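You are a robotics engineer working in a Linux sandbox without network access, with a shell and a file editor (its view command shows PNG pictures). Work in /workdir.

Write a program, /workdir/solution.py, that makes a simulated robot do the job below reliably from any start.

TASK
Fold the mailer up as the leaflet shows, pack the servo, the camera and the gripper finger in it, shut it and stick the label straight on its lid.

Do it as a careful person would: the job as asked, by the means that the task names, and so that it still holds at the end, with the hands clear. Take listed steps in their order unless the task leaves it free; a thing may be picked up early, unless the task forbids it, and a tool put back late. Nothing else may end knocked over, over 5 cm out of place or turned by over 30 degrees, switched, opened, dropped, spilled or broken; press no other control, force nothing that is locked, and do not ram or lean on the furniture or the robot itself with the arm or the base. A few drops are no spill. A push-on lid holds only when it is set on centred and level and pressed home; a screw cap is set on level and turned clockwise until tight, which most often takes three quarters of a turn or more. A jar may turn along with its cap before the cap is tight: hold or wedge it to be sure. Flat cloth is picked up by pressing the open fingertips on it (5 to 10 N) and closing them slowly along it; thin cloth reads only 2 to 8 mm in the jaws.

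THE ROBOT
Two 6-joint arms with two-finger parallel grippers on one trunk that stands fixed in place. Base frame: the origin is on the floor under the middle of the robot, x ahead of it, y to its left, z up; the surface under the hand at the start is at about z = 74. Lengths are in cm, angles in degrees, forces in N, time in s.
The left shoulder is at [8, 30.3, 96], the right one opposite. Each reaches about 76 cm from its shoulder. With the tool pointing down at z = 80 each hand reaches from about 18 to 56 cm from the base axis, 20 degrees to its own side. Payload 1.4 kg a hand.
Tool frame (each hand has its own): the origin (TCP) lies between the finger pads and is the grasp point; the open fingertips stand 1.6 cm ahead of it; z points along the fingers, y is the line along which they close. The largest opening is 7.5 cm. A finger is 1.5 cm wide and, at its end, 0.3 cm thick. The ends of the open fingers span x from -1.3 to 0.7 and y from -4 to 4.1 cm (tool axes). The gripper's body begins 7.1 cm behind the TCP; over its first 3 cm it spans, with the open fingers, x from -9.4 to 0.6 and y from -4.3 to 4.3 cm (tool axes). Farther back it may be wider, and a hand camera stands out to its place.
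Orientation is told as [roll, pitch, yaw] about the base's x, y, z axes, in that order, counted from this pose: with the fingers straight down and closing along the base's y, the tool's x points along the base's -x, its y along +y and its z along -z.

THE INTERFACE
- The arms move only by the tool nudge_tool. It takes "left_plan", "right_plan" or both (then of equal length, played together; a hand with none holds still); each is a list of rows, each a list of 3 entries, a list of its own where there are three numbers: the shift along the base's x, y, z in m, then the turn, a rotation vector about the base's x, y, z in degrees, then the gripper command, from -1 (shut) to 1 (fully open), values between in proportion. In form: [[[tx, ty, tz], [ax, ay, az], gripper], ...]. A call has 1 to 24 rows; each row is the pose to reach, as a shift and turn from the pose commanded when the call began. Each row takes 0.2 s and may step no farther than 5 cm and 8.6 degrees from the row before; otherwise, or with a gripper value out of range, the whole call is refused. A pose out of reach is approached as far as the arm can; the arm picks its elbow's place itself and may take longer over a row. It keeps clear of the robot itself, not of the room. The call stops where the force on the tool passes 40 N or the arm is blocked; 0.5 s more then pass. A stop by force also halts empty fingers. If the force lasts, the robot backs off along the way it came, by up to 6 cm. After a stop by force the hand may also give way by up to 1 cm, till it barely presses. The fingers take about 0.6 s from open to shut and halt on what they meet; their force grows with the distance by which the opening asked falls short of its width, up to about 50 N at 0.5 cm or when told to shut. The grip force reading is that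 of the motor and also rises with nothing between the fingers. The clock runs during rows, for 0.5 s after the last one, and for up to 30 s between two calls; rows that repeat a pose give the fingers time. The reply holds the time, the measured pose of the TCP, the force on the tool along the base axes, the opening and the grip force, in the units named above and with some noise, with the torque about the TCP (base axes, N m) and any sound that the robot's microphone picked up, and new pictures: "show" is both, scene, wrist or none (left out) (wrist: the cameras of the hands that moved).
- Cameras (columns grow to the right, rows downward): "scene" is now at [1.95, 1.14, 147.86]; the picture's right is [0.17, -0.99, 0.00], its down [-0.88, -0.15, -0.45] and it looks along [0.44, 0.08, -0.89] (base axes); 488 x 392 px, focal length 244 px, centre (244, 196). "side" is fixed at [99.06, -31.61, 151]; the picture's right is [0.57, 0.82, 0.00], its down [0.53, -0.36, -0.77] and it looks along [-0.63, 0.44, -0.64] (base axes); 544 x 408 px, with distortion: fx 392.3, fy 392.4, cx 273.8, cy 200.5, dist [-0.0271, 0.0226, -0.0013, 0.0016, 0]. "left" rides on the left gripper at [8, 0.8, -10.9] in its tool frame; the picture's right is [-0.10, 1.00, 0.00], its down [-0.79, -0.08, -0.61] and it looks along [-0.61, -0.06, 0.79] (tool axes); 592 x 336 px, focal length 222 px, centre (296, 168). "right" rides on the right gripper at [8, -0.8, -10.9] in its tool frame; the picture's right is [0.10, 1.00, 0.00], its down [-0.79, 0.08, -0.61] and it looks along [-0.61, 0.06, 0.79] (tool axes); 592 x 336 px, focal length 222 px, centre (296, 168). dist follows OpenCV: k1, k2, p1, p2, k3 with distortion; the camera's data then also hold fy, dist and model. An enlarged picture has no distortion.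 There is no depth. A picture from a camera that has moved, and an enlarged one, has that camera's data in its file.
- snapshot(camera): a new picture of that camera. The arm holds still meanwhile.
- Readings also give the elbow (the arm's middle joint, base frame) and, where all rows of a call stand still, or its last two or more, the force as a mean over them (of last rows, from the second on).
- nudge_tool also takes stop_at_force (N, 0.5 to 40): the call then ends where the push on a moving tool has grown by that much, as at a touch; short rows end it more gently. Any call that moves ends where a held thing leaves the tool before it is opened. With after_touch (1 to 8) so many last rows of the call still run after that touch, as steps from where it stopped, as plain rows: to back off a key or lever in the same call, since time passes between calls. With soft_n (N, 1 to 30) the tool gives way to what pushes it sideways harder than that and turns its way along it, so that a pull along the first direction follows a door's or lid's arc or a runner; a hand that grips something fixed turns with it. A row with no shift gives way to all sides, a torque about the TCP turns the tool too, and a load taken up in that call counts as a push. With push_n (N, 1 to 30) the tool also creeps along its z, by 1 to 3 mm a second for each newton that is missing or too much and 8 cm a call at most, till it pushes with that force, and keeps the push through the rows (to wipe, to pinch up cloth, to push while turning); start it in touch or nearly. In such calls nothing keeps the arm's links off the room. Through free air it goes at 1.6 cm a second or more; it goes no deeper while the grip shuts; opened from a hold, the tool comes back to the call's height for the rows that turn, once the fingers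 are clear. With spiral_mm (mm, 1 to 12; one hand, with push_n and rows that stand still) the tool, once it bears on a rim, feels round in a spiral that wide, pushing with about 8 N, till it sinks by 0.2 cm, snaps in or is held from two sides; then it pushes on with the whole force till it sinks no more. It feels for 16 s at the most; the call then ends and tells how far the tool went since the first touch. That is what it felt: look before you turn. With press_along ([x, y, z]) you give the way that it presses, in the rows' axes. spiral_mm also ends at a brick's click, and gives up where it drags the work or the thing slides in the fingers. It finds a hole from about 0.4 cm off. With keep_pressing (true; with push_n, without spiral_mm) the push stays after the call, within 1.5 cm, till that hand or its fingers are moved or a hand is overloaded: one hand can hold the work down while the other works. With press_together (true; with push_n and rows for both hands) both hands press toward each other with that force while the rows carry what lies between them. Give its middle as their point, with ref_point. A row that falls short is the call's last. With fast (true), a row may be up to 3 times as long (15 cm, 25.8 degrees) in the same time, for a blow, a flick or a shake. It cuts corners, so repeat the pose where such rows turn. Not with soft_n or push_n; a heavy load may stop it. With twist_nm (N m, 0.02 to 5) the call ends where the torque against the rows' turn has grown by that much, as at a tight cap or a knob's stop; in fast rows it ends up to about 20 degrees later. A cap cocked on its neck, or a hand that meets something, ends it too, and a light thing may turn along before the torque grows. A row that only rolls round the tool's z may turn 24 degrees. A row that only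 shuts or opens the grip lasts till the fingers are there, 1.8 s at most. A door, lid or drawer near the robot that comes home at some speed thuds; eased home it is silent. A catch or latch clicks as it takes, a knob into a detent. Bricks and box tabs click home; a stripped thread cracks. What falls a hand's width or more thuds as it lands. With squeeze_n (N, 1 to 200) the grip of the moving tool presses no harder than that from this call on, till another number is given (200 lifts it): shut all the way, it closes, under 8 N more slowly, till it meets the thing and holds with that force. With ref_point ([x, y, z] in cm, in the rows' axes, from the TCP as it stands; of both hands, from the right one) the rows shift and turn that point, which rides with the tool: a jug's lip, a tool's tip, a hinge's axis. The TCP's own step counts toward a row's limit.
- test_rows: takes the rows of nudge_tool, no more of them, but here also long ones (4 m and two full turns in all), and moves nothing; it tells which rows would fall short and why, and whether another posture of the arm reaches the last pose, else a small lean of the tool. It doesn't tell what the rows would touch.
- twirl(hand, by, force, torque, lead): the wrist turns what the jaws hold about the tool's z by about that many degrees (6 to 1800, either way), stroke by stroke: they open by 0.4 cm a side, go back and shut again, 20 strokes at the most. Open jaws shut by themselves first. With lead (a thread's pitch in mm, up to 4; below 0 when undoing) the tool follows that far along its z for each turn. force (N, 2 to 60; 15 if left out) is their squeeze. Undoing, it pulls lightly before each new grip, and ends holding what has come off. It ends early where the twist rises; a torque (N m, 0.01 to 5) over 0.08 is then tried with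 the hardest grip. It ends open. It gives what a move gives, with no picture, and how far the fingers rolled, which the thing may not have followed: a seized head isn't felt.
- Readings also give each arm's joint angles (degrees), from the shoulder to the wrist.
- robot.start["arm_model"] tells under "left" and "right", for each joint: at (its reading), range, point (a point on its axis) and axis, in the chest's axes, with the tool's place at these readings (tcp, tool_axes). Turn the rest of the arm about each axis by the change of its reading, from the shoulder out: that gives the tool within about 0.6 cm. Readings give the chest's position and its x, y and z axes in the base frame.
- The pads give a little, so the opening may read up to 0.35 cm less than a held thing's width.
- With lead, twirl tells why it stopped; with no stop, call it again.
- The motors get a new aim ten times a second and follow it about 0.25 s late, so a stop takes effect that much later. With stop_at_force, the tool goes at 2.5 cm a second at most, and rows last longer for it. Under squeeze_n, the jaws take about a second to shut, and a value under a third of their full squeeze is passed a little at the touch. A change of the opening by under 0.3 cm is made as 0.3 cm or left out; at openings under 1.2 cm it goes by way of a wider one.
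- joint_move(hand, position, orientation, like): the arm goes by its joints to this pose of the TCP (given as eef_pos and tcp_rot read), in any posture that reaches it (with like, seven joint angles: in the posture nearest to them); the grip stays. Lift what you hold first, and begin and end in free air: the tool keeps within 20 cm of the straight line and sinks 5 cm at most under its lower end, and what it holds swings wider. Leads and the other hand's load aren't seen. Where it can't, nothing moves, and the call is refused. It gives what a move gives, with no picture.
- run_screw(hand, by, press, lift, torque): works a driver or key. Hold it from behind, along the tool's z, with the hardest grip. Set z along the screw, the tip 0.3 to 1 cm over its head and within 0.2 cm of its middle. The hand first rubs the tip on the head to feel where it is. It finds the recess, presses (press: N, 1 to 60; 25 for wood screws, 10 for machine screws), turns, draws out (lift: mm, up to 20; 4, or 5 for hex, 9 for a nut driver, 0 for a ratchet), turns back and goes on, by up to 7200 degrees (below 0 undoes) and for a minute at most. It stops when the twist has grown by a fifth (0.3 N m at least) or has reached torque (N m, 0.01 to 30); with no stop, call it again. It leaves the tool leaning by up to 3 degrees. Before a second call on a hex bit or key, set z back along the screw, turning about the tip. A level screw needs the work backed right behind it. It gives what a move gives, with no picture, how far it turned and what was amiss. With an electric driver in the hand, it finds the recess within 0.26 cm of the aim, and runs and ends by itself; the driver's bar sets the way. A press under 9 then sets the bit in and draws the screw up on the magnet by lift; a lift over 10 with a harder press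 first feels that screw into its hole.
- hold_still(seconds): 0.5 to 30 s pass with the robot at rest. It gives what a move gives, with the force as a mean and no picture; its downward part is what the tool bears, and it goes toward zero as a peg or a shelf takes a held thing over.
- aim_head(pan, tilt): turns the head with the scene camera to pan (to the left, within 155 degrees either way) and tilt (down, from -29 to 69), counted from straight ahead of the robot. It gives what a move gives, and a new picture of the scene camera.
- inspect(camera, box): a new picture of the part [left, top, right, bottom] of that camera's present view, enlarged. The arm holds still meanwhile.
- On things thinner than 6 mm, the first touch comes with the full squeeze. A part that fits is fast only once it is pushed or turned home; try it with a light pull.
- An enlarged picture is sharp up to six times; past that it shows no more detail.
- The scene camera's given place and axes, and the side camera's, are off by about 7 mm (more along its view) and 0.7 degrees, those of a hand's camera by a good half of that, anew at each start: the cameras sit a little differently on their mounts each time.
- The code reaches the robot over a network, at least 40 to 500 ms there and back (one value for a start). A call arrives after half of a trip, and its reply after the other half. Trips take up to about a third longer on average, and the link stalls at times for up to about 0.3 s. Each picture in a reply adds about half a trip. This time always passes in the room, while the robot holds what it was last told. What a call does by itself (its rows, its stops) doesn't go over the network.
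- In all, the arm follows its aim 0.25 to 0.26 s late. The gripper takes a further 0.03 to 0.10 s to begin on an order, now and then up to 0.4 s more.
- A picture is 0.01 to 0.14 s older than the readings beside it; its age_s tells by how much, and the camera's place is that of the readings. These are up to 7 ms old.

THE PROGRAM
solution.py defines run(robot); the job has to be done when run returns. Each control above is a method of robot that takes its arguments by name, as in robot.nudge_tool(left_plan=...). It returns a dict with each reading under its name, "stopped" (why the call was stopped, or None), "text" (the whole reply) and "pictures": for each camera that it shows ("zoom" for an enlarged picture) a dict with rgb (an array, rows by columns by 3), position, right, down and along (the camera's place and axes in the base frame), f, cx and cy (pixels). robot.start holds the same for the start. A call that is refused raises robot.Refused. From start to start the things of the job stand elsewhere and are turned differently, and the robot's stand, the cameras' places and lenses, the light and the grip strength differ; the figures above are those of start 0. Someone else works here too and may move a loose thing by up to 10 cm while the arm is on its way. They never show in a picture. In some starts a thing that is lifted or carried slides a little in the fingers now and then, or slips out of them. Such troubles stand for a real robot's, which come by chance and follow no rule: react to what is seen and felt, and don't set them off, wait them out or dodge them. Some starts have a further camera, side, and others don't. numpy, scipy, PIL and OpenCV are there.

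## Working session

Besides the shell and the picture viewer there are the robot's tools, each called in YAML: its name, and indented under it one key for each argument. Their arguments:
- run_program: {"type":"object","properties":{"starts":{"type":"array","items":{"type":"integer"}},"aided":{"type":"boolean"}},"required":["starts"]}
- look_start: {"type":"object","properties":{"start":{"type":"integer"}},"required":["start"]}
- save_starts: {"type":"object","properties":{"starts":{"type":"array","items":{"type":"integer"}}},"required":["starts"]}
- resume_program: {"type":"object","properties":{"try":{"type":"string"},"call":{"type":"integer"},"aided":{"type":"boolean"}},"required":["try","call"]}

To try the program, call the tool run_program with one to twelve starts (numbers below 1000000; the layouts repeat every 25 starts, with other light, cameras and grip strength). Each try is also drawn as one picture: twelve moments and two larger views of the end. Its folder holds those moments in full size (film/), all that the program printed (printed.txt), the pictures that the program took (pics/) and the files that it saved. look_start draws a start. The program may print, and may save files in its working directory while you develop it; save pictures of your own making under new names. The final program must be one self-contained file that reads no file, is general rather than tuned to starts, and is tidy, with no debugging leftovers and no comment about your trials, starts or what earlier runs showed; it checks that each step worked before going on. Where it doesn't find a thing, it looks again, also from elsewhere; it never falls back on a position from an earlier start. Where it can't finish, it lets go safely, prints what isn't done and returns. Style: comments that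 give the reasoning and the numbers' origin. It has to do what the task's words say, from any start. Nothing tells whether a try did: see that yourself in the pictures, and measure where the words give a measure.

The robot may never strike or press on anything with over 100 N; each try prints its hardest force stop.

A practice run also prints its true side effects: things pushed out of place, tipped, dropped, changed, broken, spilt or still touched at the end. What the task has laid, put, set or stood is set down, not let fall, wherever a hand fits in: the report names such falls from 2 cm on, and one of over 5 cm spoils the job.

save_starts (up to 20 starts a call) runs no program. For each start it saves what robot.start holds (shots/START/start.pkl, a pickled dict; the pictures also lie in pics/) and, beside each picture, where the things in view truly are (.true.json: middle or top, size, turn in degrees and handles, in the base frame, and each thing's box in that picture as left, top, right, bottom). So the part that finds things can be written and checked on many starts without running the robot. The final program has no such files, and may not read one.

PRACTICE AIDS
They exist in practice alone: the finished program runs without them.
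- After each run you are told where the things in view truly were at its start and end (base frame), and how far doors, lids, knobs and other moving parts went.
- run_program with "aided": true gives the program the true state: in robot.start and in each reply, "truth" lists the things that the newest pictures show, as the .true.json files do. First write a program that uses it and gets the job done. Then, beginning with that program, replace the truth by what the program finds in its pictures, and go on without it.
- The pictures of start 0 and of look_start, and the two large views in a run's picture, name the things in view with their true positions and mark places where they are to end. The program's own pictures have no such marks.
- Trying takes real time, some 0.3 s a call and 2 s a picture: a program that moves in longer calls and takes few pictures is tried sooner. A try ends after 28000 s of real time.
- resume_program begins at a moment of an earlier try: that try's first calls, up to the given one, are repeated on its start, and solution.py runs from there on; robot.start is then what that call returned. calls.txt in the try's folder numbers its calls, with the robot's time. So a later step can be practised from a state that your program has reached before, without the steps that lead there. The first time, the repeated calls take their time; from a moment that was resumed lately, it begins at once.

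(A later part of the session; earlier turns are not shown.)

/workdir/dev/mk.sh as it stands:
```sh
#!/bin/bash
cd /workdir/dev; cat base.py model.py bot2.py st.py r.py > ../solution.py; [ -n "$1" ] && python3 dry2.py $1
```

```bash
cd /workdir/src && cat mk.sh && cat p0.py p1.py
```

```text
#!/bin/bash
# usage: mk.sh "dev_run arguments"  (no argument: the plain program)
cd /workdir/src; cat p0.py p1.py p2.py p3.py p4.py p5.py p6.py > ../solution.py
if [ $# -gt 0 ]; then cat harness.py >> ../solution.py; [ -f extra.py ] && cat extra.py >> ../solution.py; echo "def run(robot): dev_run(robot,$1)" >> ../solution.py; fi
python3 -c "import ast;ast.parse(open('/workdir/solution.py').read())"
"""Folds a mailer, packs three spares in it, shuts it and labels its lid.

Lengths are in cm, angles in degrees and forces in N. Most poses are given in the mailer's
frame: u to its right, v to its back (toward the lid), z up from the table.
"""
import copy
import itertools
from contextlib import suppress
from functools import partial

import cv2
import numpy as np
from scipy.ndimage import map_coordinates
from scipy.optimize import least_squares
from scipy.spatial.distance import cdist
from scipy.spatial.transform import Rotation

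HANDS = ('left', 'right')
SIDE = {'left': -1, 'right': 1}
OTHER = {'left': 'right', 'right': 'left'}
U, V, Z = np.eye(3)
TABLE = 74.0


class Failed(Exception):
    """A step did not work."""


class Stopped(Failed):
    """The robot ended a move early: it was blocked or overloaded."""


class Dropped(Failed):
    """What a hand carried has left its fingers."""


# ---------------------------------------------------------------- geometry

def vec(*values):
    return np.array(values, float)


def norm(v):
    return float(np.linalg.norm(v))


def unit(v):
    return np.asarray(v, float) / norm(v)


def sin(angle):
    return np.sin(np.radians(angle))


def cos(angle):
    return np.cos(np.radians(angle))


def heading(v):
    return float(np.degrees(np.arctan2(v[1], v[0])))


def wrap(angle, period=360):
    return (angle + period / 2) % period - period / 2


def from_rotvec(v):
    return cv2.Rodrigues(np.radians(np.asarray(v, float)))[0]


def rotvec(R):
    return np.degrees(Rotation.from_matrix(R).as_rotvec())


def turn(axis, angle):
    return from_rotvec(unit(axis) * angle)


def pose(p, R=np.eye(3)):
    T = np.eye(4)
    T[:3, :3], T[:3, 3] = R, p
    return T


def flat(x, y, yaw, z=TABLE):
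    return pose([x, y, z], turn(Z, yaw))


def place(T):
    """x, y and yaw of a frame that lies flat."""
    return vec(T[0, 3], T[1, 3], heading(T[:, 0]))


def inv(T):
    return pose(-T[:3, :3].T @ T[:3, 3], T[:3, :3].T)


def apply(T, p):
    return np.asarray(p, float) @ T[:3, :3].T + T[:3, 3]


def about(point, axis, angle):
    R = turn(axis, angle)
    return pose(point - R @ point, R)


def apart(A, B):
    """The distance and the angle between two poses."""
    return norm(A[:3, 3] - B[:3, 3]), norm(rotvec(A[:3, :3] @ B[:3, :3].T))


def between(A, B, share):
    return pose(A[:3, 3] + share * (B[:3, 3] - A[:3, 3]),
                from_rotvec(share * rotvec(B[:3, :3] @ A[:3, :3].T)) @ A[:3, :3])


def tool(z, x):
    """The tool's axes, given the way that the fingers point and the camera's side."""
    z = unit(z)
    x = unit(x - z * (x @ z))
    return np.c_[x, np.cross(z, x), z]


def lean(hand, out=0, near=0, roll=0):
    """Fingers down, the wrist leaning outward by `out` and toward the robot by `near`.

    At roll 0 the hand's camera is on the robot's side and the jaws close along u;
    at roll 90 the camera is on the outer side and they close along v.
    """
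    s = SIDE[hand]
    return turn(U, near) @ turn(V, s * out) @ turn(Z, s * roll) @ tool(-Z, -V)


# ---------------------------------------------------------------- arms

TIP = vec(0, 0, 1.6)    # between the fingertips, in the tool's frame
TCP = vec(0, 0, 0)
# The joints are springs with friction: their stiffness (N m/rad) and how far they trail
# a command (degrees), from how the readings follow the commands.
STIFFNESS = vec(80, 80, 80, 10, 10, 10)
TRAIL = vec(0.21, 0.65, 0.42, 0.3, 0.38, 0.36)
JOINTS = [0, 1, 3, 4, 5, 6]    # the third reading belongs to no joint
# Each joint keeps this far from its ends, and the elbow from being stretched straight.
RESERVE = np.array([(4, -4), (4, -4), (20, -4), (4, -4), (4, -4), (4, -4)])
MOST_LAG = 8.3    # the robot takes an arm for blocked when a large joint lags by 10 degrees


class Chain:
    """One arm's kinematics, from robot.start['arm_model']."""

    def __init__(self, model, chest):
        self.at = np.array(model['at'])[JOINTS]
        self.range = np.array(model['range'])[JOINTS]
        self.point = np.array(model['point'])[JOINTS] + chest
        self.axis = np.array([unit(model['axis'][i]) for i in JOINTS])
        u, _, vt = np.linalg.svd(np.array(model['tool_axes']).T)
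        self.tool = pose(np.array(model['tcp']) + chest, u @ vt)

    def bent(self, offset, base):
        """The same arm with `offset` added to its joints' readings and its foot moved by `base`."""
        chain = copy.copy(self)
        chain.at, chain.tool = self.at - offset, base @ self.tool
        chain.point, chain.axis = apply(base, self.point), self.axis @ base[:3, :3].T
        return chain

    def links(self, q):
        """The tool's pose, and a point on each joint's axis with its direction."""
        T = np.eye(4)
        points, axes = np.empty((6, 3)), np.empty((6, 3))
        for i in range(6):
            points[i], axes[i] = apply(T, self.point[i]), T[:3, :3] @ self.axis[i]
            R = from_rotvec(self.axis[i] * (q[i] - self.at[i]))
            T = T @ pose(self.point[i] - R @ self.point[i], R)
        return T @ self.tool, points, axes

    def forward(self, q):
        return self.links(q)[0]

    def solve(self, T, q, rounds=40, tip=TCP, lever=15):
        """Damped least squares from q on, with a turn counted as the shift that it gives at `lever`.

        Also tells whether T is reached, to 1 mm.
        """
        low, high = (self.range + RESERVE).T
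        q = np.clip(q, low, high)
        for _ in range(rounds):
            now, points, axes = self.links(q)
            swing = cv2.Rodrigues(T[:3, :3] @ now[:3, :3].T)[0].ravel()
            error = np.r_[apply(T, tip) - apply(now, tip), lever * swing]
            J = np.c_[np.cross(axes, apply(now, tip) - points), lever * axes].T
            for _ in range(3):
                step = np.degrees(np.linalg.solve(J.T @ J + 0.5 * np.eye(6), J.T @ error))
                stuck = (q <= low) & (step < 0) | (q >= high) & (step > 0)
                if not stuck.any():
                    break
                J[:, stuck] = 0
            q = np.clip(q + step * 25 / max(25, np.abs(step).max()), low, high)
            if np.abs(step).max() < 0.02:
                break
        return q, norm(error) < 0.1

    def nearest(self, T, q, tip):
        """Joint angles for T; at the end of its reach the tool leans about `tip` as little as it must."""
        q, reached = self.solve(T, q, tip=tip)
        if not reached:
            q = self.solve(T, q, tip=tip, lever=1.5)[0]
            off, angle = apart(self.forward(q) @ pose(tip), T @ pose(tip))
            if off > 0.3 or angle > 22:
                raise Failed('a pose is out of reach')
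        return q


class Aim:
    """Where a tool is truly to be, its opening, and the push that it is to give at `tip`."""

    def __init__(self, T, gap, push=(0, 0, 0), tip=TIP):
        self.T, self.gap, self.push, self.tip = T, gap, np.array(push, float), tip

    def but(self, shift=(0, 0, 0), back=0, gap=None, push=None):
        """The same aim, shifted in the base frame or drawn back along the fingers."""
        return Aim(pose(shift - back * self.T[:3, 2]) @ self.T, self.gap if gap is None else gap,
                   self.push if push is None else push, self.tip)


def aim(frame, point, R, gap, push=(0, 0, 0), tip=TIP):
    """The aim that puts the tool's point `tip` at `point`, all given in `frame`."""
    return Aim(frame @ pose(np.array(point, float) - R @ tip, R), gap, frame[:3, :3] @ push, tip)


class Arms:
    """Turns true poses and pushes into rows for nudge_tool."""

    def __init__(self, robot):
        self.robot, self.reply = robot, robot.start
        chest = np.array(robot.start['chest position'])
        self.model = {h: Chain(robot.start['arm_model'][h], chest) for h in HANDS}
        self.chain = dict(self.model)                   # the arms as they truly are
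        self.trail = {h: np.zeros(6) for h in HANDS}    # -1 to 1: the way each joint last went
        self.bias = {h: np.zeros(3) for h in HANDS}
        self.sent, self.aim, self.heard = {}, {}, ''
        for h in HANDS:
            self.restart(h, self.gap(h))

    def call(self, name, **arguments):
        reply = getattr(self.robot, name)(**arguments)
        if 'left_eef_pos' in reply:
            self.reply = reply
        self.heard += ''.join(t for t in reply['text'].split('\n') if t.startswith('heard'))
        return reply

    def gap(self, hand):
        return self.reply[hand + '_finger_gap']

    def force(self, hand):
        return np.array(self.reply[hand + '_ft_force'])

    def angles(self, hand):
        return np.array(self.reply[hand + '_joint angles'])[JOINTS]

    def read(self, hand):
        R = Rotation.from_euler('xyz', self.reply[hand + '_tcp_rot'], degrees=True).as_matrix()
        return pose(self.reply[hand + '_eef_pos'], R @ np.diag([-1, 1, -1]))

    def correction(self, hand):
        """Takes a pose that rides on the hand from where it is read to where it truly is."""
        q = self.angles(hand)
        return self.chain[hand].forward(q) @ inv(self.model[hand].forward(q))

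    def true(self, hand):
        return self.correction(hand) @ self.read(hand)

    def miss(self, hand):
        """By how much the working point of the tool is off its aim."""
        wanted = self.aim[hand]
        return apply(self.true(hand), wanted.tip) - apply(wanted.T, wanted.tip)

    def restart(self, hand, gap):
        """After a stop the next rows count from where the hand stands."""
        self.sent[hand], self.aim[hand] = self.read(hand), Aim(self.true(hand), gap)

    def command(self, hand, wanted, q0, trail):
        """The pose to ask for: ahead of the aim by what the push and the friction take."""
        chain = self.chain[hand]
        q = chain.nearest(pose(self.bias[hand]) @ wanted.T, q0, wanted.tip)
        now, points, axes = chain.links(q)
        torque = np.cross(axes, apply(now, wanted.tip) - points) @ wanted.push / 100
        lag = np.degrees(torque / STIFFNESS)
        lag *= MOST_LAG / max(MOST_LAG, *np.abs(lag[:3]))
        trail = np.clip(trail + (q - q0) / 0.25, -1, 1)
        return self.model[hand].forward(np.clip(q + lag + TRAIL * trail, *(chain.range + RESERVE / 2).T)), q, trail

    def plan(self, paths, step, swing, ramp):
        """Rows (command, aim, trail) by hand; the hands pass their waypoints together."""
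        last, trail = dict(self.aim), dict(self.trail)
        q = {h: self.chain[h].solve(last[h].T, self.angles(h), tip=last[h].tip, lever=1.5)[0] for h in paths}
        rows = {h: [] for h in paths}
        for i in range(max(map(len, paths.values()))):
            goals = {h: path[min(i, len(path) - 1)] for h, path in paths.items()}
            count = 1
            for h, goal in goals.items():
                way = max(np.divide(apart(goal.T, last[h].T), (step, swing)))
                load = norm(goal.push - last[h].push) / ramp
                count = max(count, int(np.ceil(max(load, way + load * (0.3 if way > 1 else 1)) - 1e-6)))
            for h, goal in goals.items():
                for share in np.arange(1, count + 1) / count:
                    mid = Aim(between(last[h].T, goal.T, share), goal.gap,
                              last[h].push + share * (goal.push - last[h].push), goal.tip)
                    asked, q[h], trail[h] = self.command(h, mid, q[h], trail[h])
                    rows[h].append((asked, mid, trail[h]))
                last[h] = goal
        return rows

    def shorten(self, rows):
        """Halves the rows that pass nudge_tool's limits of 5 cm and 8.6 degrees."""
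        i = 0
        while i < len(next(iter(rows.values()))):
            before = {h: r[i - 1][0] if i else self.sent[h] for h, r in rows.items()}
            if any(max(np.divide(apart(r[i][0], before[h]), (4.8, 8.4))) > 1 for h, r in rows.items()):
                for h, r in rows.items():
                    r.insert(i, (between(before[h], r[i][0], 0.5),) + r[i][1:])
            else:
                i += 1

    def row(self, hand, asked, gap):
        sent = self.sent[hand]
        return [((asked[:3, 3] - sent[:3, 3]) / 100).tolist(),
                rotvec(asked[:3, :3] @ sent[:3, :3].T).tolist(), float(np.clip(gap / 3.75 - 1, -1, 1))]

    def go(self, step=3.0, swing=7.0, ramp=2.0, hold=0, trim=0, carrying=False, options=None, **paths):
        """Moves the hands through their aims.

        step, swing and ramp bound the shift, the turn and the change of push from row to row;
        `hold` more rows stand still at the end; `trim` is the share of the present miss
        that is made up for on top of the last call's share.
        """
        paths = {h: p if isinstance(p, list) else [p] for h, p in paths.items()}
        for h in paths:
            self.bias[h] = np.clip(self.bias[h] - trim * self.miss(h), -1.5, 1.5) if trim else np.zeros(3)
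        rows = self.plan(paths, step, swing, ramp)
        rows = {h: r + [r[-1]] * hold for h, r in rows.items()}
        for _ in range(40):
            self.shorten(rows)
            plans = {h + '_plan': [self.row(h, asked, mid.gap) for asked, mid, _ in r[:24]]
                     for h, r in rows.items()}
            reply = self.call('nudge_tool', **plans, **(options or {}))
            stop = reply['stopped'] or ('out of reach' if 'out of reach' in reply['text'] else '')
            if 'held thing left' in stop and not carrying:
                # Card that slides from between the fingers ends a call too: go on from that row.
                rows = {h: r[int(stop.split('row ')[1].split()[0]) - 1:] for h, r in rows.items()}
                count = len(next(iter(rows.values())))
                for h in HANDS:
                    rows.setdefault(h, [(self.sent[h], self.aim[h], self.trail[h])] * count)
                    self.sent[h] = self.read(h)
                continue
            if stop:
                for h in rows if 'out of reach' in stop else HANDS:
                    self.restart(h, self.aim[h].gap)
                raise (Dropped if 'held thing left' in stop else Stopped)(f'a move ended early: {stop}')
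            for h, r in rows.items():
                self.sent[h], self.aim[h], self.trail[h] = r[:24][-1]
            for h in rows:
                # So far from its command a hand bears 12 N or more, unless the robot has backed it off.
                if apart(self.sent[h], self.read(h))[0] > 7 and norm(self.force(h)) < 6:
                    self.restart(h, self.aim[h].gap)
                    raise Stopped(f'the {h} hand was overloaded')
            rows = {h: r[24:] for h, r in rows.items()}
            if not any(rows.values()):
                return reply
        raise Failed('a move was stopped again and again')

    def by_joints(self, hand, goal, like=None):
        """Waypoints that turn all joints evenly, which passes the wrist's straight pose well."""
        chain = self.chain[hand]
        q0 = chain.solve(self.aim[hand].T, self.angles(hand))[0]
        q1 = chain.nearest(goal.T, q0 if like is None else like, goal.tip)
        count = int(np.abs(q1 - q0).max() / 6) + 1
        return [Aim(chain.forward(q0 + (q1 - q0) * i / count), goal.gap, tip=goal.tip)
                for i in range(1, count)] + [goal]
```

```bash
cd /workdir/src && cat p2.py
```

```text
# ---------------------------------------------------------------- the mailer's shape

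CARD = 0.28    # its thickness


def box(u0, u1, v0, v1):
    return [(u0, v0), (u1, v0), (u1, v1), (u0, v1)]


def cut_panels():
    """name: (parent, a point on the crease, the crease's axis, outline), measured on the blank."""
    def mirrored(half):
        return half + [(-u, v) for u, v in half[::-1]]

    panels = {
        'floor': (None, None, None, box(-9.83, 9.83, -6.15, 6.15)),
        'front': ('floor', (0, -6.15), (-1, 0),
                  mirrored([(9.49, -6.15), (9.49, -12.97), (1.1, -12.97), (0.78, -12.2), (0.1, -11.87)])),
        'back': ('floor', (0, 6.15), (1, 0), box(-9.49, 9.49, 6.15, 12.95)),
        'lid': ('back', (0, 12.95), (1, 0), box(-8.72, 8.72, 12.95, 24.89)),
        'flap': ('lid', (0, 24.89), (1, 0),
                 mirrored([(8.22, 24.89), (8.22, 28.8), (7.92, 29.93), (7.1, 30.75), (6, 31.05)]))}
    ear = [(9.49, 6.45), (14.9, 6.45), (15.28, 6.85), (15.28, 11.17), (12.75, 12.52), (9.49, 12.78)]
    wing = [(8.72, 13.2), (10, 13.45), (11.3, 14.15), (12.4, 15.05), (13.6, 16.6), (14.6, 18.2),
            (14.6, 22.15), (8.72, 24.2)]
    inner = [(17.31, 5.9), (24, 5.55), (24, 4.4), (24.25, 4.2), (24.25, 2.2), (24, 2)]
    for hand, s in SIDE.items():
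        for name, parent, crease, outline in (
                ('front ear', 'front', 9.49, [(u, -v) for u, v in ear]),
                ('back ear', 'back', 9.49, ear),
                ('wing', 'lid', 8.72, wing),
                ('wall', 'floor', 9.83, box(9.83, 16.64, -6.28, 6.28)),
                ('rim', f'{hand} wall', 16.64, box(16.64, 17.31, -5.9, 5.9)),
                ('inner', f'{hand} rim', 17.31, inner + [(u, -v) for u, v in inner[::-1]])):
            panels[f'{hand} {name}'] = parent, (s * crease, 0), (0, -s), [(s * u, v) for u, v in outline]
    return panels


PANELS = cut_panels()
OUTLINES = [np.array(panel[3], float) for panel in PANELS.values()]


def folded(M, folds):
    """The frames of all panels, for a floor at M and creases bent by `folds`."""
    frames = {}
    for name, (parent, point, axis, _) in PANELS.items():
        frames[name] = M if parent is None else frames[parent]
        if folds.get(name):
            frames[name] = frames[name] @ about(vec(*point, CARD / 2), vec(*axis, 0), folds[name])
    return np.array(list(frames.values()))


def along_edges(outlines, spacing=0.6):
    """Points along the outlines' longer edges: the outline's number, the point, the edge's way."""
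    found = []
    for i, outline in enumerate(outlines):
        for a, b in zip(outline, np.roll(outline, -1, 0)):
            length = norm(b - a)
            if length > 0.9:
                found += [(i, *(a + s * unit(b - a)), 0, *unit(b - a), 0)
                          for s in np.linspace(0.3, length - 0.3, int(length / spacing))]
    found = np.array(found)
    return found[:, 0].astype(int), found[:, 1:4], found[:, 4:]


EDGE_PANEL, EDGE_POINT, EDGE_WAY = along_edges(OUTLINES)


def carried(frames, panel, points):
    return np.einsum('nij,nj->ni', frames[panel, :3, :3], points) + frames[panel, :3, 3]


def raised(outline, z):
    return np.c_[outline, np.full(len(outline), z)]


def paint(image, corners, value=1):
    """Fills a polygon whose corners are given in pixels from the picture's corner."""
    cv2.fillPoly(image, [np.round(np.clip(corners - 0.5, -4000, 4000) * 16).astype(np.int32)], value, shift=4)


# ---------------------------------------------------------------- pictures

class View:
    """A picture, with colours evened out by the green table top, and its camera's pose."""

    def __init__(self, picture):
        self.given = pose(picture['position'], np.c_[picture['right'], picture['down'], picture['along']])
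        self.T, self.f, self.centre = self.given, picture['f'], vec(picture['cx'], picture['cy'])
        rgb = cv2.GaussianBlur(picture['rgb'].astype(np.float32), (0, 0), 0.7) + 4
        red, blue = rgb[..., 0] / rgb[..., 1], rgb[..., 2] / rgb[..., 1]
        top = (red < 0.92) & (red > 0.72) & (blue < 0.97) & (blue > 0.76) & (rgb[..., 1] > 50)
        # In neutral light the top has 0.83 of its green in red and 0.86 in blue; card 1.2 and 0.75.
        known = top.mean() > 0.02
        self.red = red * (0.83 / np.median(red[top]) if known else 1)
        self.blue = blue * (0.86 / np.median(blue[top]) if known else 1)
        self.light = rgb[..., 1] / (np.median(rgb[..., 1][top]) if known else 130)

    def project(self, points, T=None):
        seen = apply(inv(self.T if T is None else T), points)
        return seen[..., :2] / np.maximum(seen[..., 2:], 1) * self.f + self.centre

    def on_level(self, pixels, z):
        """Where the rays through these pixels meet the level z."""
        rays = np.insert((pixels - self.centre) / self.f, 2, 1, axis=-1) @ self.T[:3, :3].T
        return self.T[:3, 3] + rays * (z - self.T[2, 3]) / np.minimum(rays[..., 2:], -0.05)

    def sample(self, image, pixels, order=1):
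        return map_coordinates(image, [pixels[..., 1] - 0.5, pixels[..., 0] - 0.5], order=order, cval=np.nan)

    def colours(self, pixels=None):
        """Masks by colour; bounds lie midway between the colours, grey being (1, 1)."""
        red, blue, light = (c if pixels is None else self.sample(c, pixels)
                            for c in (self.red, self.blue, self.light))
        grey = (red > 0.92) & (red < 1.12) & (blue > 0.9)
        return {'seen': ~np.isnan(red),
                'table': (red < 0.92) & (red > 0.7) & (blue < 0.96) & (light > 0.4),
                'card': (red > 1.1) & (red < 1.55) & (blue < 0.88) & (blue > 0.55) & (light > 0.15),
                'yellow': (red > 1) & (red < 1.45) & (blue < 0.55) & (light > 0.5),
                'orange': (red > 1.55) & (light > 0.25),
                'silver': grey & (light > 0.6),
                'white': grey & (light > 1.05),
                'dark': light < 0.55}

    def from_above(self, chart):
        return self.colours(self.project(chart.points()))

    def silhouette(self, frames):
        shape = np.zeros(self.red.shape, np.uint8)
        for T, outline in zip(frames, OUTLINES):
            for z in (0, CARD):
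                paint(shape, self.project(apply(T, raised(outline, z))))
        return shape.astype(np.float32)

    def fingertip(self, guess):
        """The apex of a dark finger that rises from below within 16 pixels of the guess."""
        u, v = np.round(guess).astype(int) - 16
        window = self.light[v:v + 40, u:u + 33]
        behind, finger = np.median(window[:5]), np.percentile(window[-10:], 15)
        if behind < 1.8 * finger:
            return None
        parts = cv2.connectedComponents((window < (behind + finger) / 2).astype(np.uint8))[1]
        rows, columns = np.nonzero(parts == np.bincount(parts[-1][parts[-1] > 0], minlength=2).argmax())
        top = rows.min()
        pointed = top >= 3 and (rows < top + 4).sum() <= 30
        return vec(u + columns[rows < top + 3].mean() + 0.5, v + top) if pointed else None

    def card_edges(self, frames, reach):
        """Where the mailer's outline passes from card to table, within `reach` pixels.

        Gives the panel and the point on it, the pixel found and the outline's normal there.
        """
        shape = self.silhouette(frames)
        low, high, ahead = (self.project(carried(frames, EDGE_PANEL, EDGE_POINT + d))
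                            for d in (0, CARD * Z, 0.05 * EDGE_WAY))
        normal = (ahead - low)[:, ::-1] * [-1, 1]
        normal /= np.linalg.norm(normal, axis=1)[:, None] + 1e-9
        mid = (low + high) / 2
        margin = 3 + np.abs(((high - low) * normal).sum(1))[:, None] / 2
        normal[self.sample(shape, mid + margin * normal) > 0.5] *= -1
        upper = ((high - low) * normal).sum(1) > 0
        pixel = np.where(upper[:, None], high, low)
        outer = (self.sample(shape, pixel - 3 * normal) > 0.5)
        for d in (2, 3.5, 5):
            outer &= self.sample(shape, pixel + d * normal) < 0.5
        which = np.flatnonzero(outer)
        steps = np.arange(-reach - 3, reach + 3.01, 0.5)
        line = pixel[which, None] + steps[:, None] * normal[which, None]
        colour = self.colours(line)
        # A crossing has card 3 px on its inner side and table 3 px on its outer side.
        crossing = colour['card'][:, :-12] & colour['table'][:, 12:]
        green = 1 / (1 + self.sample(self.red, line))
        found, offset = [], []
        for i in np.flatnonzero(crossing.any(1)):
            ks = np.flatnonzero(crossing[i])
            run = min(np.split(ks, np.flatnonzero(np.diff(ks) > 1) + 1), key=lambda r: abs(steps[r + 6].mean()))
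            k = run[len(run) // 2]
            ramp = green[i, k:k + 13]
            found.append(which[i])
            offset.append(steps[k] + 0.5 * (np.clip((ramp[-1] - ramp) / (ramp[-1] - ramp[0]), 0, 1).sum() - 0.5))
        point = EDGE_POINT[found] + CARD * Z * upper[found, None]
        return EDGE_PANEL[found], point, pixel[found] + np.array(offset)[:, None] * normal[found], normal[found]

    def edge_errors(self, edges, frames, T=None):
        panel, point, pixel, normal = edges
        return ((self.project(carried(frames, panel, point), T) - pixel) * normal).sum(1)


class Chart:
    """A level grid in the base frame; its columns run along x and its rows along y."""

    def __init__(self, low, high, cell, z=TABLE):
        self.low, self.cell, self.z = np.array(low, float), cell, z
        self.shape = tuple(np.round((np.array(high) - self.low) / cell).astype(int)[::-1])

    def points(self):
        rows, columns = np.indices(self.shape)
        return np.dstack([*np.moveaxis(self.point(np.dstack([columns, rows]) + 0.5), 2, 0),
                          np.full(self.shape, self.z)])

    def point(self, pixel):
        return self.low + np.array(pixel) * self.cell

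    def pixel(self, point):
        return (np.array(point)[..., :2] - self.low) / self.cell

    def at(self, image, point):
        pixel = np.clip(self.pixel(point).astype(int), 0, np.array(self.shape[::-1]) - 1)
        return image[pixel[..., 1], pixel[..., 0]]


def stamp(outlines, yaw, cell, half, smear=(0, 0)):
    """Outlines turned by yaw, drawn about the middle of a square of 2 * half + 1 cells."""
    image = np.zeros((2 * half + 1,) * 2, np.uint8)
    for share in np.linspace(0, 1, 1 + int(norm(smear) / cell)):
        for outline in outlines:
            paint(image, (np.array(outline) @ turn(Z, yaw)[:2, :2].T + share * np.array(smear)) / cell + half + 0.5)
    return image.astype(np.float32)


def grown(image, cells):
    return cv2.dilate(image, cv2.getStructuringElement(cv2.MORPH_ELLIPSE, (2 * cells + 1,) * 2))


def overlap(mask, template):
    """At each cell, the share of the template that falls on the mask when centred there."""
    return cv2.filter2D(mask.astype(np.float32), -1, template / template.sum(), borderType=cv2.BORDER_CONSTANT)


def best_match(chart, yaws, score_at):
    """The best score over all cells and yaws, and the frame that has it."""
    best = -np.inf, None
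    for yaw in yaws:
        _, score, _, cell = cv2.minMaxLoc(score_at(yaw))
        if score > best[0]:
            best = score, flat(*chart.point(np.array(cell) + 0.5), yaw)
    return best


def spot_mailer(view, M, folds, turns, reach):
    """The mailer to about a centimetre, within `reach` of M: card in its outline, table around it."""
    outlines = [(apply(inv(M), view.on_level(view.project(apply(T, raised(outline, CARD))), TABLE)))[:, :2]
                for T, outline in zip(folded(M, folds), OUTLINES)]
    chart = Chart(M[:2, 3] - reach - 35, M[:2, 3] + reach + 35, 0.7)
    colour = view.from_above(chart)
    too_far = np.abs(chart.points() - M[:3, 3])[..., :2].max(2) > reach

    def score_at(yaw):
        inside = stamp(outlines, yaw, chart.cell, 60)
        return (overlap(colour['card'], inside) - 2 * overlap(colour['table'], inside)
                + overlap(colour['table'], grown(inside, 3) - inside) - too_far)

    return best_match(chart, place(M)[2] + np.array(turns), score_at)


def likeliest_folds(view, M, folds, loose):
    """Scans the loose creases (name: lowest, highest) for the angles whose outline fits best.

    Where card hides behind card several angles fit alike: then the expected one stays.
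    """
    colour = view.colours()
    area = (norm(view.T[:3, 3] - M[:3, 3]) / view.f) ** 2    # of a pixel, in square cm
    weights = area * (colour['card'].astype(np.float32) - colour['table'])
    expected = [folds.get(name, 0) for name in loose]

    def score(angles):
        covered = np.vdot(view.silhouette(folded(M, {**folds, **dict(zip(loose, angles))})), weights)
        return covered - 0.04 * np.abs(np.subtract(angles, expected)).sum()

    choices = [[angle, *range(low, high + 1, 6)] for angle, (low, high) in zip(expected, loose.values())]
    return {**folds, **dict(zip(loose, max(itertools.product(*choices), key=score)))}


def fit_mailer(view, M, folds, loose=(), reaches=(12, 6, 3, 2.5)):
    """Fits the floor's place, and the creases named in `loose`, to the outline.

    Gives the frame, all creases and the number of outline points that agree to a pixel.
    """
    spread = vec(1.5, 1.5, 5, *[3] * len(loose))

    def state(x):
        bends = {name: folds.get(name, 0) + more for name, more in zip(loose, x[3:])}
        return flat(*(place(M) + x[:3])), {**folds, **bends}

    def errors(x):
        return np.r_[view.edge_errors(edges, folded(*state(x))), x / spread]

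    x = np.zeros(len(spread))
    for reach in reaches:
        edges = view.card_edges(folded(*state(x)), reach)
        x = least_squares(errors, x, loss='cauchy', f_scale=max(0.6, reach / 4), x_scale=spread, max_nfev=12).x
    return *state(x), int((np.abs(errors(x)[:-len(x)]) < 1).sum())


def nudged(x):
    return pose(x[:3], from_rotvec(x[3:]))


def fit_robot(models, scene, shots, M):
    """Fits the arms, the cameras' mounts and the blank to pictures of the flat blank.

    shots holds (hand, joint angles, tool pose as read, opening, view). The open fingertips
    in these pictures tie each hand's camera to its tool. Gives the arms, the mounts, the
    blank and, for each picture, the number of outline points that agree.
    """
    # How far each may be off: six joints, the arm's foot and the camera, for each hand; then
    # the scene camera and the blank. These are the stated errors of readings and mounts.
    spread = vec(*([1.2, 1.2, 1.2, 2.5, 2.5, 4] + [0.7] * 3 + [0.4] * 9) * 2, *[0.7] * 6, 3, 3, 5, 0.05)
    views = [scene] + [shot[-1] for shot in shots]
    unbend = [inv(models[hand].forward(q)) for hand, q, *_ in shots]
    tips = []
    for hand, _, read, gap, view in shots:
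        for s in (-1, 1):
            apex = apply(read, [0.51, s * (gap / 2 + 0.2), 1.49])    # the corner that the camera sees
            pixel = view.fingertip(view.project(apex, view.given))
            if pixel is not None:
                tips.append((hand, view, apex, pixel))

    def state(x):
        chain, mount = {}, {'scene': nudged(x[36:42])}
        for hand, y in zip(HANDS, x[:36].reshape(2, 18)):
            foot = pose(models[hand].point[0])
            chain[hand], mount[hand] = models[hand].bent(y[:6], foot @ nudged(y[6:12]) @ inv(foot)), nudged(y[12:])
        tools = [chain[hand].forward(q) @ back for (hand, q, *_), back in zip(shots, unbend)]
        cameras = [scene.given @ mount['scene']]
        cameras += [fix @ view.given @ mount[hand] for fix, (hand, *_, view) in zip(tools, shots)]
        return chain, mount, flat(*(place(M) + x[42:45]), TABLE + x[45]), cameras, tools

    def errors(x):
        _, mount, blank, cameras, tools = state(x)
        frames = folded(blank, {})
        outline = [v.edge_errors(e, frames, T) for v, e, T in zip(views, edges, cameras)]
        fingers = [1.5 * (view.project(apex, view.given @ mount[hand]) - pixel) for hand, view, apex, pixel in tips]
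        # The tool is read to within some millimetres.
        shifts = [apply(fix, shot[2][:3, 3]) - shot[2][:3, 3] for fix, shot in zip(tools, shots)]
        # A picture's points err together, so that the known spreads weigh as much as 9 of them.
        return outline + fingers + shifts + [3 * x / spread]

    x = np.zeros(len(spread))
    for reach in (36, 24, 12, 6, 3):
        blank, cameras = state(x)[2:4]
        for view, T in zip(views, cameras):
            view.T = T
        edges = [view.card_edges(folded(blank, {}), reach) for view in views]
        x = least_squares(lambda y: np.concatenate(errors(y)), x, x_scale=spread, loss='soft_l1',
                          f_scale=max(0.7, reach / 6), max_nfev=8).x
    return *state(x)[:3], [int((np.abs(e) < 2).sum()) for e in errors(x)[:len(views)]]


# ---------------------------------------------------------------- the spares and the label

def disc(x, y, radius):
    return [(x + radius * cos(a), y + radius * sin(a)) for a in range(0, 360, 30)]


# Each spare lies 1.8 high, with x along its length. All is measured in pictures from above:
# its outline, its colours, the marks on its top, and the place and width at which to grip it.
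SPARE_HEIGHT = 1.8
SPARES = {
    'servo': dict(outline=[box(-1.95, 1.95, -2.1, 1.2), box(-2.7, 2.7, 0.2, 0.5), box(0.7, 1.3, 1.2, 2)],
                  colours=('dark', 'yellow'), mark=('yellow', [box(-1.5, 1.5, -2, 0.3)]),
                  grip=(-0.9, -0.45), width=3.3),
    'camera': dict(outline=[box(-3.25, 3.25, -1.55, 1.55)],
                   colours=('silver',), mark=('dark', [disc(-2.05, 0, 0.7), disc(2.05, 0, 0.7)]),
                   grip=(0, 0), width=3.1),
    'gripper finger': dict(outline=[[(-4, -1.2), (4, -1.4), (4, -0.7), (-1.7, 1.45), (-4, 1.45)]],
                           colours=('orange',), mark=('orange', [box(-3.9, -1.7, -1.1, 1.35)]),
                           grip=(-2.85, 0.1), width=2.65)}
SURE, LIKELY = 2.9, 2.2                # scores of spot_spare; a spare in plain sight gets 3.4
LABEL_LEVEL = TABLE + 7.5
LABEL = box(-3, 3, -4, 4)             # its free end, at -y, overhangs the feeder
FEEDER = box(-6, 6, -1.7, 10.2)       # in the label's frame


def spot_spare(view, name, low, high):
    """A spare's frame and its score, from 0 to about 4: a coarse search, then a fine one."""
    spare = SPARES[name]
    yaws = range(0, 360, 12)
    for cell in (0.3, 0.1):
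        chart = Chart(low, high, cell, TABLE + SPARE_HEIGHT)
        colour = view.from_above(chart)
        ground = colour['table'] | colour['card']
        own = np.any([colour[c] for c in spare['colours']], 0)
        # Seen from above at the level of its top, its sides stretch toward the camera.
        camera = view.T[:3, 3] - vec(*(np.add(low, high) / 2), TABLE)
        smear = camera[:2] / camera[2] * SPARE_HEIGHT

        def score_at(yaw):
            half = int(7.5 / cell)
            top, whole = (stamp(spare['outline'], yaw, cell, half, s) for s in ((0, 0), smear))
            return (overlap(own, top) + overlap(colour[spare['mark'][0]], stamp(spare['mark'][1], yaw, cell, half))
                    - overlap(ground, whole) + 2 * overlap(ground, grown(whole, round(0.6 / cell)) - whole))

        score, frame = best_match(chart, yaws, score_at)
        low, high, yaws = frame[:2, 3] - 8, frame[:2, 3] + 8, place(frame)[2] + np.r_[-14:15:2, 166:195:2]
    return score, frame


def spot_label(view, low, high):
    """The label's frame on its feeder, to half a centimetre, and its score, from 0 to about 2."""
    chart = Chart(low, high, 0.4, LABEL_LEVEL)
    colour = view.from_above(chart)

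    def score_at(yaw):
        label, feeder = (stamp([outline], yaw, chart.cell, 32) for outline in (LABEL, FEEDER))
        return overlap(colour['white'], label) + overlap(colour['dark'] | ~colour['white'] & ~colour['table']
                                                         & ~colour['card'] & colour['seen'], feeder * (1 - label))

    score, frame = best_match(chart, range(0, 360, 6), score_at)
    return score, pose([0, 0, LABEL_LEVEL - TABLE]) @ frame


def fit_label(view, frame, rise):
    """Fits a label's frame to its bright edge; its height may be off by about `rise`.

    Also gives the share of its edge that agrees to 1.5 pixels.
    """
    _, point, way = along_edges([np.array(LABEL, float)], 0.3)
    spread = vec(1, 1, 8, rise)

    def state(x):
        return flat(*(place(frame) + x[:3]), frame[2, 3] + x[3])

    def errors(x):
        return np.r_[((view.project(apply(state(x), point)) - edge) * normal).sum(1)[clear], x / spread]

    x = np.zeros(4)
    bright = np.nan_to_num(view.light * np.minimum(view.blue, 1))
    for reach in (0.9, 0.5, 0.3):
        pixel, ahead, outside = (view.project(apply(state(x), point + d))
                                 for d in (0, 0.05 * way, reach * np.cross(way, Z)))
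        normal = (ahead - pixel)[:, ::-1] * [-1, 1]
        normal /= np.linalg.norm(normal, axis=1)[:, None]
        steps = np.linspace(-1, 1, 41)
        line = pixel[:, None] + steps[:, None] * (outside - pixel)[:, None]
        profile = np.nan_to_num(view.sample(bright, line))
        fall = np.clip(profile[:, :-1] - profile[:, 1:], 0, None) ** 3
        clear = profile[:, :20].max(1) > 1.25 * profile[:, 20:].min(1)
        edge = ((line[:, 1:] + line[:, :-1]) / 2 * fall[..., None]).sum(1) / (fall.sum(1)[:, None] + 1e-12)
        x = least_squares(errors, x, loss='cauchy', f_scale=4 * reach, x_scale=spread).x
    return state(x), (np.abs(errors(x)[:-4]) < 1.5).sum() / len(point)
```

```bash
cd /workdir/src && cat p4.py
```

```text
# ---------------------------------------------------------------- handling the spares

# Where each spare is packed: its u, and the ways to hold it as (turned about, lean, v of the
# fingertips). With these leans the wide side of the fingers just passes the back wall and
# their straight side the front wall.
BERTHS = {'servo': (-4.8, [(about_face, n, v) for n, v in ((22, -1.2), (29, -0.2), (16, -2)) for about_face in (0, 180)]),
          'camera': (0.6, [(about_face, n, v) for n, v in ((22, -1.2), (29, -0.2), (16, -2)) for about_face in (0, 180)]),
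          'gripper finger': (5.2, [(0, 20, -1.6), (0, 15, -2), (180, 37, 1.7)])}
GRIP_LEVEL = 0.45    # of the fingertips over what the spare lies on


def grip_frame(name, frame, about_face):
    """A frame at the place to grip a spare, with v along its length."""
    return frame @ flat(*SPARES[name]['grip'], about_face - 90, 0)


def over(frame, near, gap, z=0, v=0, push=0):
    """The left hand z above the grip at `frame`."""
    return aim(frame, [0, v, GRIP_LEVEL + z], lean('left', 0, near), gap, [0, 0, -push])


class Carrier(Bench):
    """Takes up spares with the left hand and sets them down."""

    held = None    # the spare in the left hand: its name, where it was gripped and the hand's lean

    def grips(self, name, frame, ways, slack=0):
        """Those of the ways (turned about, lean, ...) in which the hand gets at a spare at `frame`."""
        heights = self.heights(0.5, set(self.spares) - {name}, slack=slack)
        gap = SPARES[name]['width'] + 3.2
        for way in ways:
            G = grip_frame(name, frame, way[0])
            if self.fits('left', [over(G, way[1], gap), over(G, way[1], gap, 7)], heights):
                yield way

    def packing_grip(self, name, frame):
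        return next(self.grips(name, frame, BERTHS[name][1]), None)

    def take(self, name, way):
        """Grips a spare and lifts it 3.5 cm; False if it has been moved so far that the way may not fit."""
        about_face, near = way[:2]
        width = SPARES[name]['width']
        G = grip_frame(name, self.spares[name], about_face)
        self.go(left=[over(G, near, width + 3.2, 13), over(G, near, width + 3.2, 7)], step=4.5, swing=8, hold=1)
        was = self.spares[name]
        score, seen = spot_spare(self.snap('left'), name, was[:2, 3] - 9, was[:2, 3] + 9)
        if score < LIKELY or apart(seen, was)[0] > 2:
            self.go(left=over(G, near, 0, 13))
            self.park('left')
            self.find_spare(name, was[:2, 3])
            if score >= LIKELY or apart(self.spares[name], was)[0] > 1:
                return False
            self.go(left=[over(G, near, width + 3.2, 13), over(G, near, width + 3.2, 7)], step=4.5, swing=8)
        elif score > SURE:
            # The hand's own camera tells the place better, the scene camera the direction.
            self.spares[name] = flat(*place(seen)[:2], place(was)[2])
            G = grip_frame(name, self.spares[name], about_face)
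        self.go(left=over(G, near, width + 3.2, 2.5))
        self.go(left=over(G, near, width + 3.2), step=1, trim=0.8)
        self.go(left=over(G, near, 0), hold=2, trim=0.3, options=dict(squeeze_n=30))
        if not 1.2 < self.arms.gap('left') < width + 1.3:
            raise Failed(f'the fingers missed the {name}')
        self.held = name, G, near
        self.carry(over(G, near, 0, 3.5), step=1.5)
        return True

    def carry(self, path, **how):
        self.go(left=path, carrying=True, **how)
        if self.arms.gap('left') < 1.2:
            raise Dropped(f'the {self.held[0]} slipped out')

    def set_down(self, G, near):
        """Lowers what is held till it bears on the ground, lets go and rises."""
        self.carry(over(G, near, 0, 1.5), step=2)
        self.carry(over(G, near, 0, 0, push=2), step=0.5, trim=0.8, hold=1)
        gap = self.arms.gap('left') + 1.1
        self.go(left=over(G, near, gap), hold=2, trim=0.01, options=dict(squeeze_n=200))
        self.held = None
        self.go(left=over(G, near, gap, 3), step=1.5)
        return gap

    def put_back(self):
        """Returns a spare that is still in the hand to where it was taken."""
        if self.held and self.arms.gap('left') > 1.2:
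            _, G, near = self.held
            now = self.arms.aim['left']
            level = max(3.5, 8.3 * (norm(now.T[:2, 3] - self.M[:2, 3]) < 15))
            self.carry([now.but(max(0, TABLE + 2 + level - now.T[2, 3]) * Z), over(G, near, 0, level)])
            self.set_down(G, near)
        self.held = None

    def set_aside(self, name, keep_out):
        """Moves a spare to the nearest free place outside `keep_out` where it can be taken for packing."""
        taken = (self.heights(1.5, set(self.spares) - {name}) > 0) | keep_out | footprint(self.M, OUTLINES, 2)
        others = [frame[:3, 3] for other, frame in self.spares.items() if other != name]
        # Beyond y = 22 the hand stays clear of the wings of the upright lid.
        spots = [flat(x, y, yaw) for x in np.arange(max(self.edge + 6, 29), 60, 2) for y in range(22, 62, 2)
                 for yaw in (0, 30, -30) if min(norm(vec(x, y, TABLE) - p) for p in others) > 8]
        spots = [F for F in spots if not (taken & footprint(F, SPARES[name]['outline'], 0.5)).any()]
        spots.sort(key=lambda F: apart(F, self.spares[name])[0] + 0.2 * abs(place(F)[2]) + 0.5 * abs(F[0, 3] - 42))
        ways = [(about_face, near) for near in (20, 8, -5, 33, -17, -27, 41) for about_face in (0, 180)]
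        # Where a spare lies hard by the leaflet, the fingers may brush that.
        for way in itertools.chain(*(self.grips(name, self.spares[name], ways, slack) for slack in (0, 2, 4))):
            for spot in spots[:60]:
                spot = spot @ flat(0, 0, way[0], 0)
                if any(self.grips(name, spot, [way])) and self.packing_grip(name, spot):
                    if self.take(name, way):
                        G = grip_frame(name, spot, way[0])
                        self.carry(over(G, way[1], 0, 3.5), swing=8)
                        gap = self.set_down(G, way[1])
                        self.spares[name] = spot
                        self.go(left=over(G, way[1], gap, 12), step=4.5)
                    return
        raise Failed(f'there is no way to move the {name} aside')


# ---------------------------------------------------------------- laying the blank straight

HUB = vec(0, 4.5, 0)    # the blank needs the least room when it turns about this point


class Dragger(Carrier):
    """Slides the flat blank under two pressing fingertips to where both hands can fold it."""

    work = None

    def choose_work_place(self):
        """Straight before the robot, as far aside as the feeder and the leaflet demand.

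        The finger that lifts the front wall needs 15.5 cm of table before the floor's middle,
        and the hands reach 31 cm to each side when they lift the inner walls.
        """
        blocked = self.heights(0.5, (), mailer=False) > 0

        def cost(W):
            room = footprint(W, OUTLINES + [box(-31, 31, -2, 10), box(-27.5, 27.5, -14, 10)])
            return (room & blocked)[:, int(self.edge / ROOM.cell):].sum() + abs(W[1, 3] - np.clip(self.M[1, 3], -2, 2))

        self.work = min((flat(max(38.5, self.edge + 15.5), y, -90) for y in range(-4, 12)), key=cost)

    def route(self):
        """Frames from the blank to the work place, by the detour that passes things best."""
        blocked = self.heights(1.5, (), mailer=False) > 0
        spares = [footprint(frame, SPARES[name]['outline'], 1.5) for name, frame in self.spares.items()]
        start, end = apply(self.M, HUB), apply(self.work, HUB)
        twist = wrap(place(self.work)[2] - place(self.M)[2])
        routes = []
        for angle in (twist, twist - 360 * np.sign(twist)) if abs(twist) > 110 else (twist,):
            for detour in itertools.product(range(-9, 10, 3), range(-15, 16, 3), [0]):
                count = int(max(abs(angle) / 5, (norm(end - start) + 2 * norm(detour)) / 2, 2))
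                frames = []
                for share in np.linspace(0, 1, count + 1):
                    hub = start + share * (end - start) + np.array(detour) * min(1, 4 * share, 4 - 4 * share)
                    frames.append(flat(*hub[:2], place(self.M)[2] + share * angle) @ pose(-HUB))
                points = np.vstack([apply(F, EDGE_POINT[::2]) for F in frames[1:]])
                hubs = np.array([apply(F, HUB)[0] for F in frames])
                # The hub must stay well on the table and within the hands' reach.
                stray = np.clip(self.edge + 12 - hubs, 0, None).max() + np.clip(hubs - 54, 0, None).max()
                cost = (3 * ROOM.at(blocked, points).sum() + 12 * sum(ROOM.at(s, points).any() for s in spares)
                        + 20 * stray + 1.5 * norm(detour) + abs(angle) / 6)
                routes.append((cost, frames))
        return min(routes, key=lambda route: route[0])[1]

    def pressing(self, hand, frame, point, z=0, push=(0, 0, 0)):
        """Shut fingertips on a point of the blank, leaning toward the shoulder as the distance asks."""
        spot = apply(frame, point)
        away = spot[:2] - self.arms.chain[hand].point[0, :2]
        radial = flat(*spot[:2], heading(away) - 90)
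        tilt = np.clip(12 + 2.4 * (norm(away) - 46), 12, 39)
        return aim(radial, [0, 0, CARD + z], lean(hand, 0, tilt), 0, radial[:3, :3].T @ push)

    def holds(self, frames, heights):
        """Two points on the card, far apart, that the hands can follow through these frames."""
        middle = frames[len(frames) // 2]
        card = grown((~footprint(middle, OUTLINES, 0.5)).astype(np.uint8), 4) == 0
        hub = apply(middle, HUB)
        options = itertools.product((0, 4, 8), (13, 11, 9.5), (0, 20, -20, 40, -40))
        for pull, half, slant in sorted(options, key=lambda o: o[0] - 2 * o[1] + abs(o[2]) / 8):
            centre = hub + pull * unit(vec(36, 0, TABLE) - hub + 1e-3 * U)
            spots = {h: centre + SIDE[h] * half * vec(sin(slant), -cos(slant), 0) for h in HANDS}
            points = {h: apply(inv(middle), spot) for h, spot in spots.items()}
            goals = {h: [self.pressing(h, F, points[h]) for F in (frames[0], middle, frames[-1])] for h in HANDS}
            gaps = [cdist(apply(a.T, hand_points(0)), apply(b.T, hand_points(0))).min() for a, b in zip(*goals.values())]
            if (all(ROOM.at(card, spot) for spot in spots.values()) and min(gaps) > 4
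                    and all(goal.T[0, 3] > self.edge + 2 for h in HANDS for goal in goals[h])
                    and all(self.fits(h, goals[h], heights) for h in HANDS)):
                return points
        return None

    def stroke(self, route):
        """Drags the blank along the route, by up to 70 degrees."""
        heights = self.heights(1, mailer=False)
        count = max(i for i in range(len(route)) if abs(wrap(place(route[1])[2] - place(route[0])[2])) * i <= 70)
        while (points := self.holds(route[:count + 1], heights)) is None:
            count = int(count * 0.7)
            if not count:
                raise Failed('the hands find no hold on the blank')
        self.go(**{h: [self.pressing(h, self.M, points[h], z) for z in (13, 3)] for h in HANDS}, step=4.5, swing=8)
        before = self.M
        if not (self.look() and apart(before, self.M)[0] > 2):
            # 4 N on each finger grip the card; its drag on the table is about 0.6 of that.
            self.go(**{h: self.pressing(h, route[0], points[h], 0, -4 * Z) for h in HANDS}, step=0.8)
            paths = {h: [self.pressing(h, F, p, 0, 2.4 * unit(apply(F, p) - apply(last, p) + 1e-6) - 4 * Z)
                         for last, F in zip(route, route[1:count + 1])] for h, p in points.items()}
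            self.go(**paths, step=2.4, ramp=5, hold=1)
            self.M = route[count]
        self.go(**{h: [self.pressing(h, self.M, points[h], z) for z in (0.3, 11)] for h in HANDS}, step=4, ramp=5)

    def lay_straight(self):
        self.choose_work_place()
        zone = footprint(self.work, OUTLINES + [box(-29, 29, -2, 4)], 1.5)
        for _ in range(14):
            # What is left then is made up when both hands hold the blank by its inner walls.
            there = max(np.divide(apart(self.M, self.work), (3, 8))) < 1
            route = [self.M] if there else self.route()
            swept = np.any([zone] + [footprint(F, OUTLINES, 1) for F in route], 0)
            in_way = [n for n, F in self.spares.items() if (footprint(F, SPARES[n]['outline']) & swept).any()]
            if in_way:
                self.set_aside(max(in_way, key=lambda n: self.spares[n][1, 3]), swept)
            elif there:
                return
            else:
                self.stroke(route)
                self.look()
        raise Failed('the blank does not come to the work place')
```

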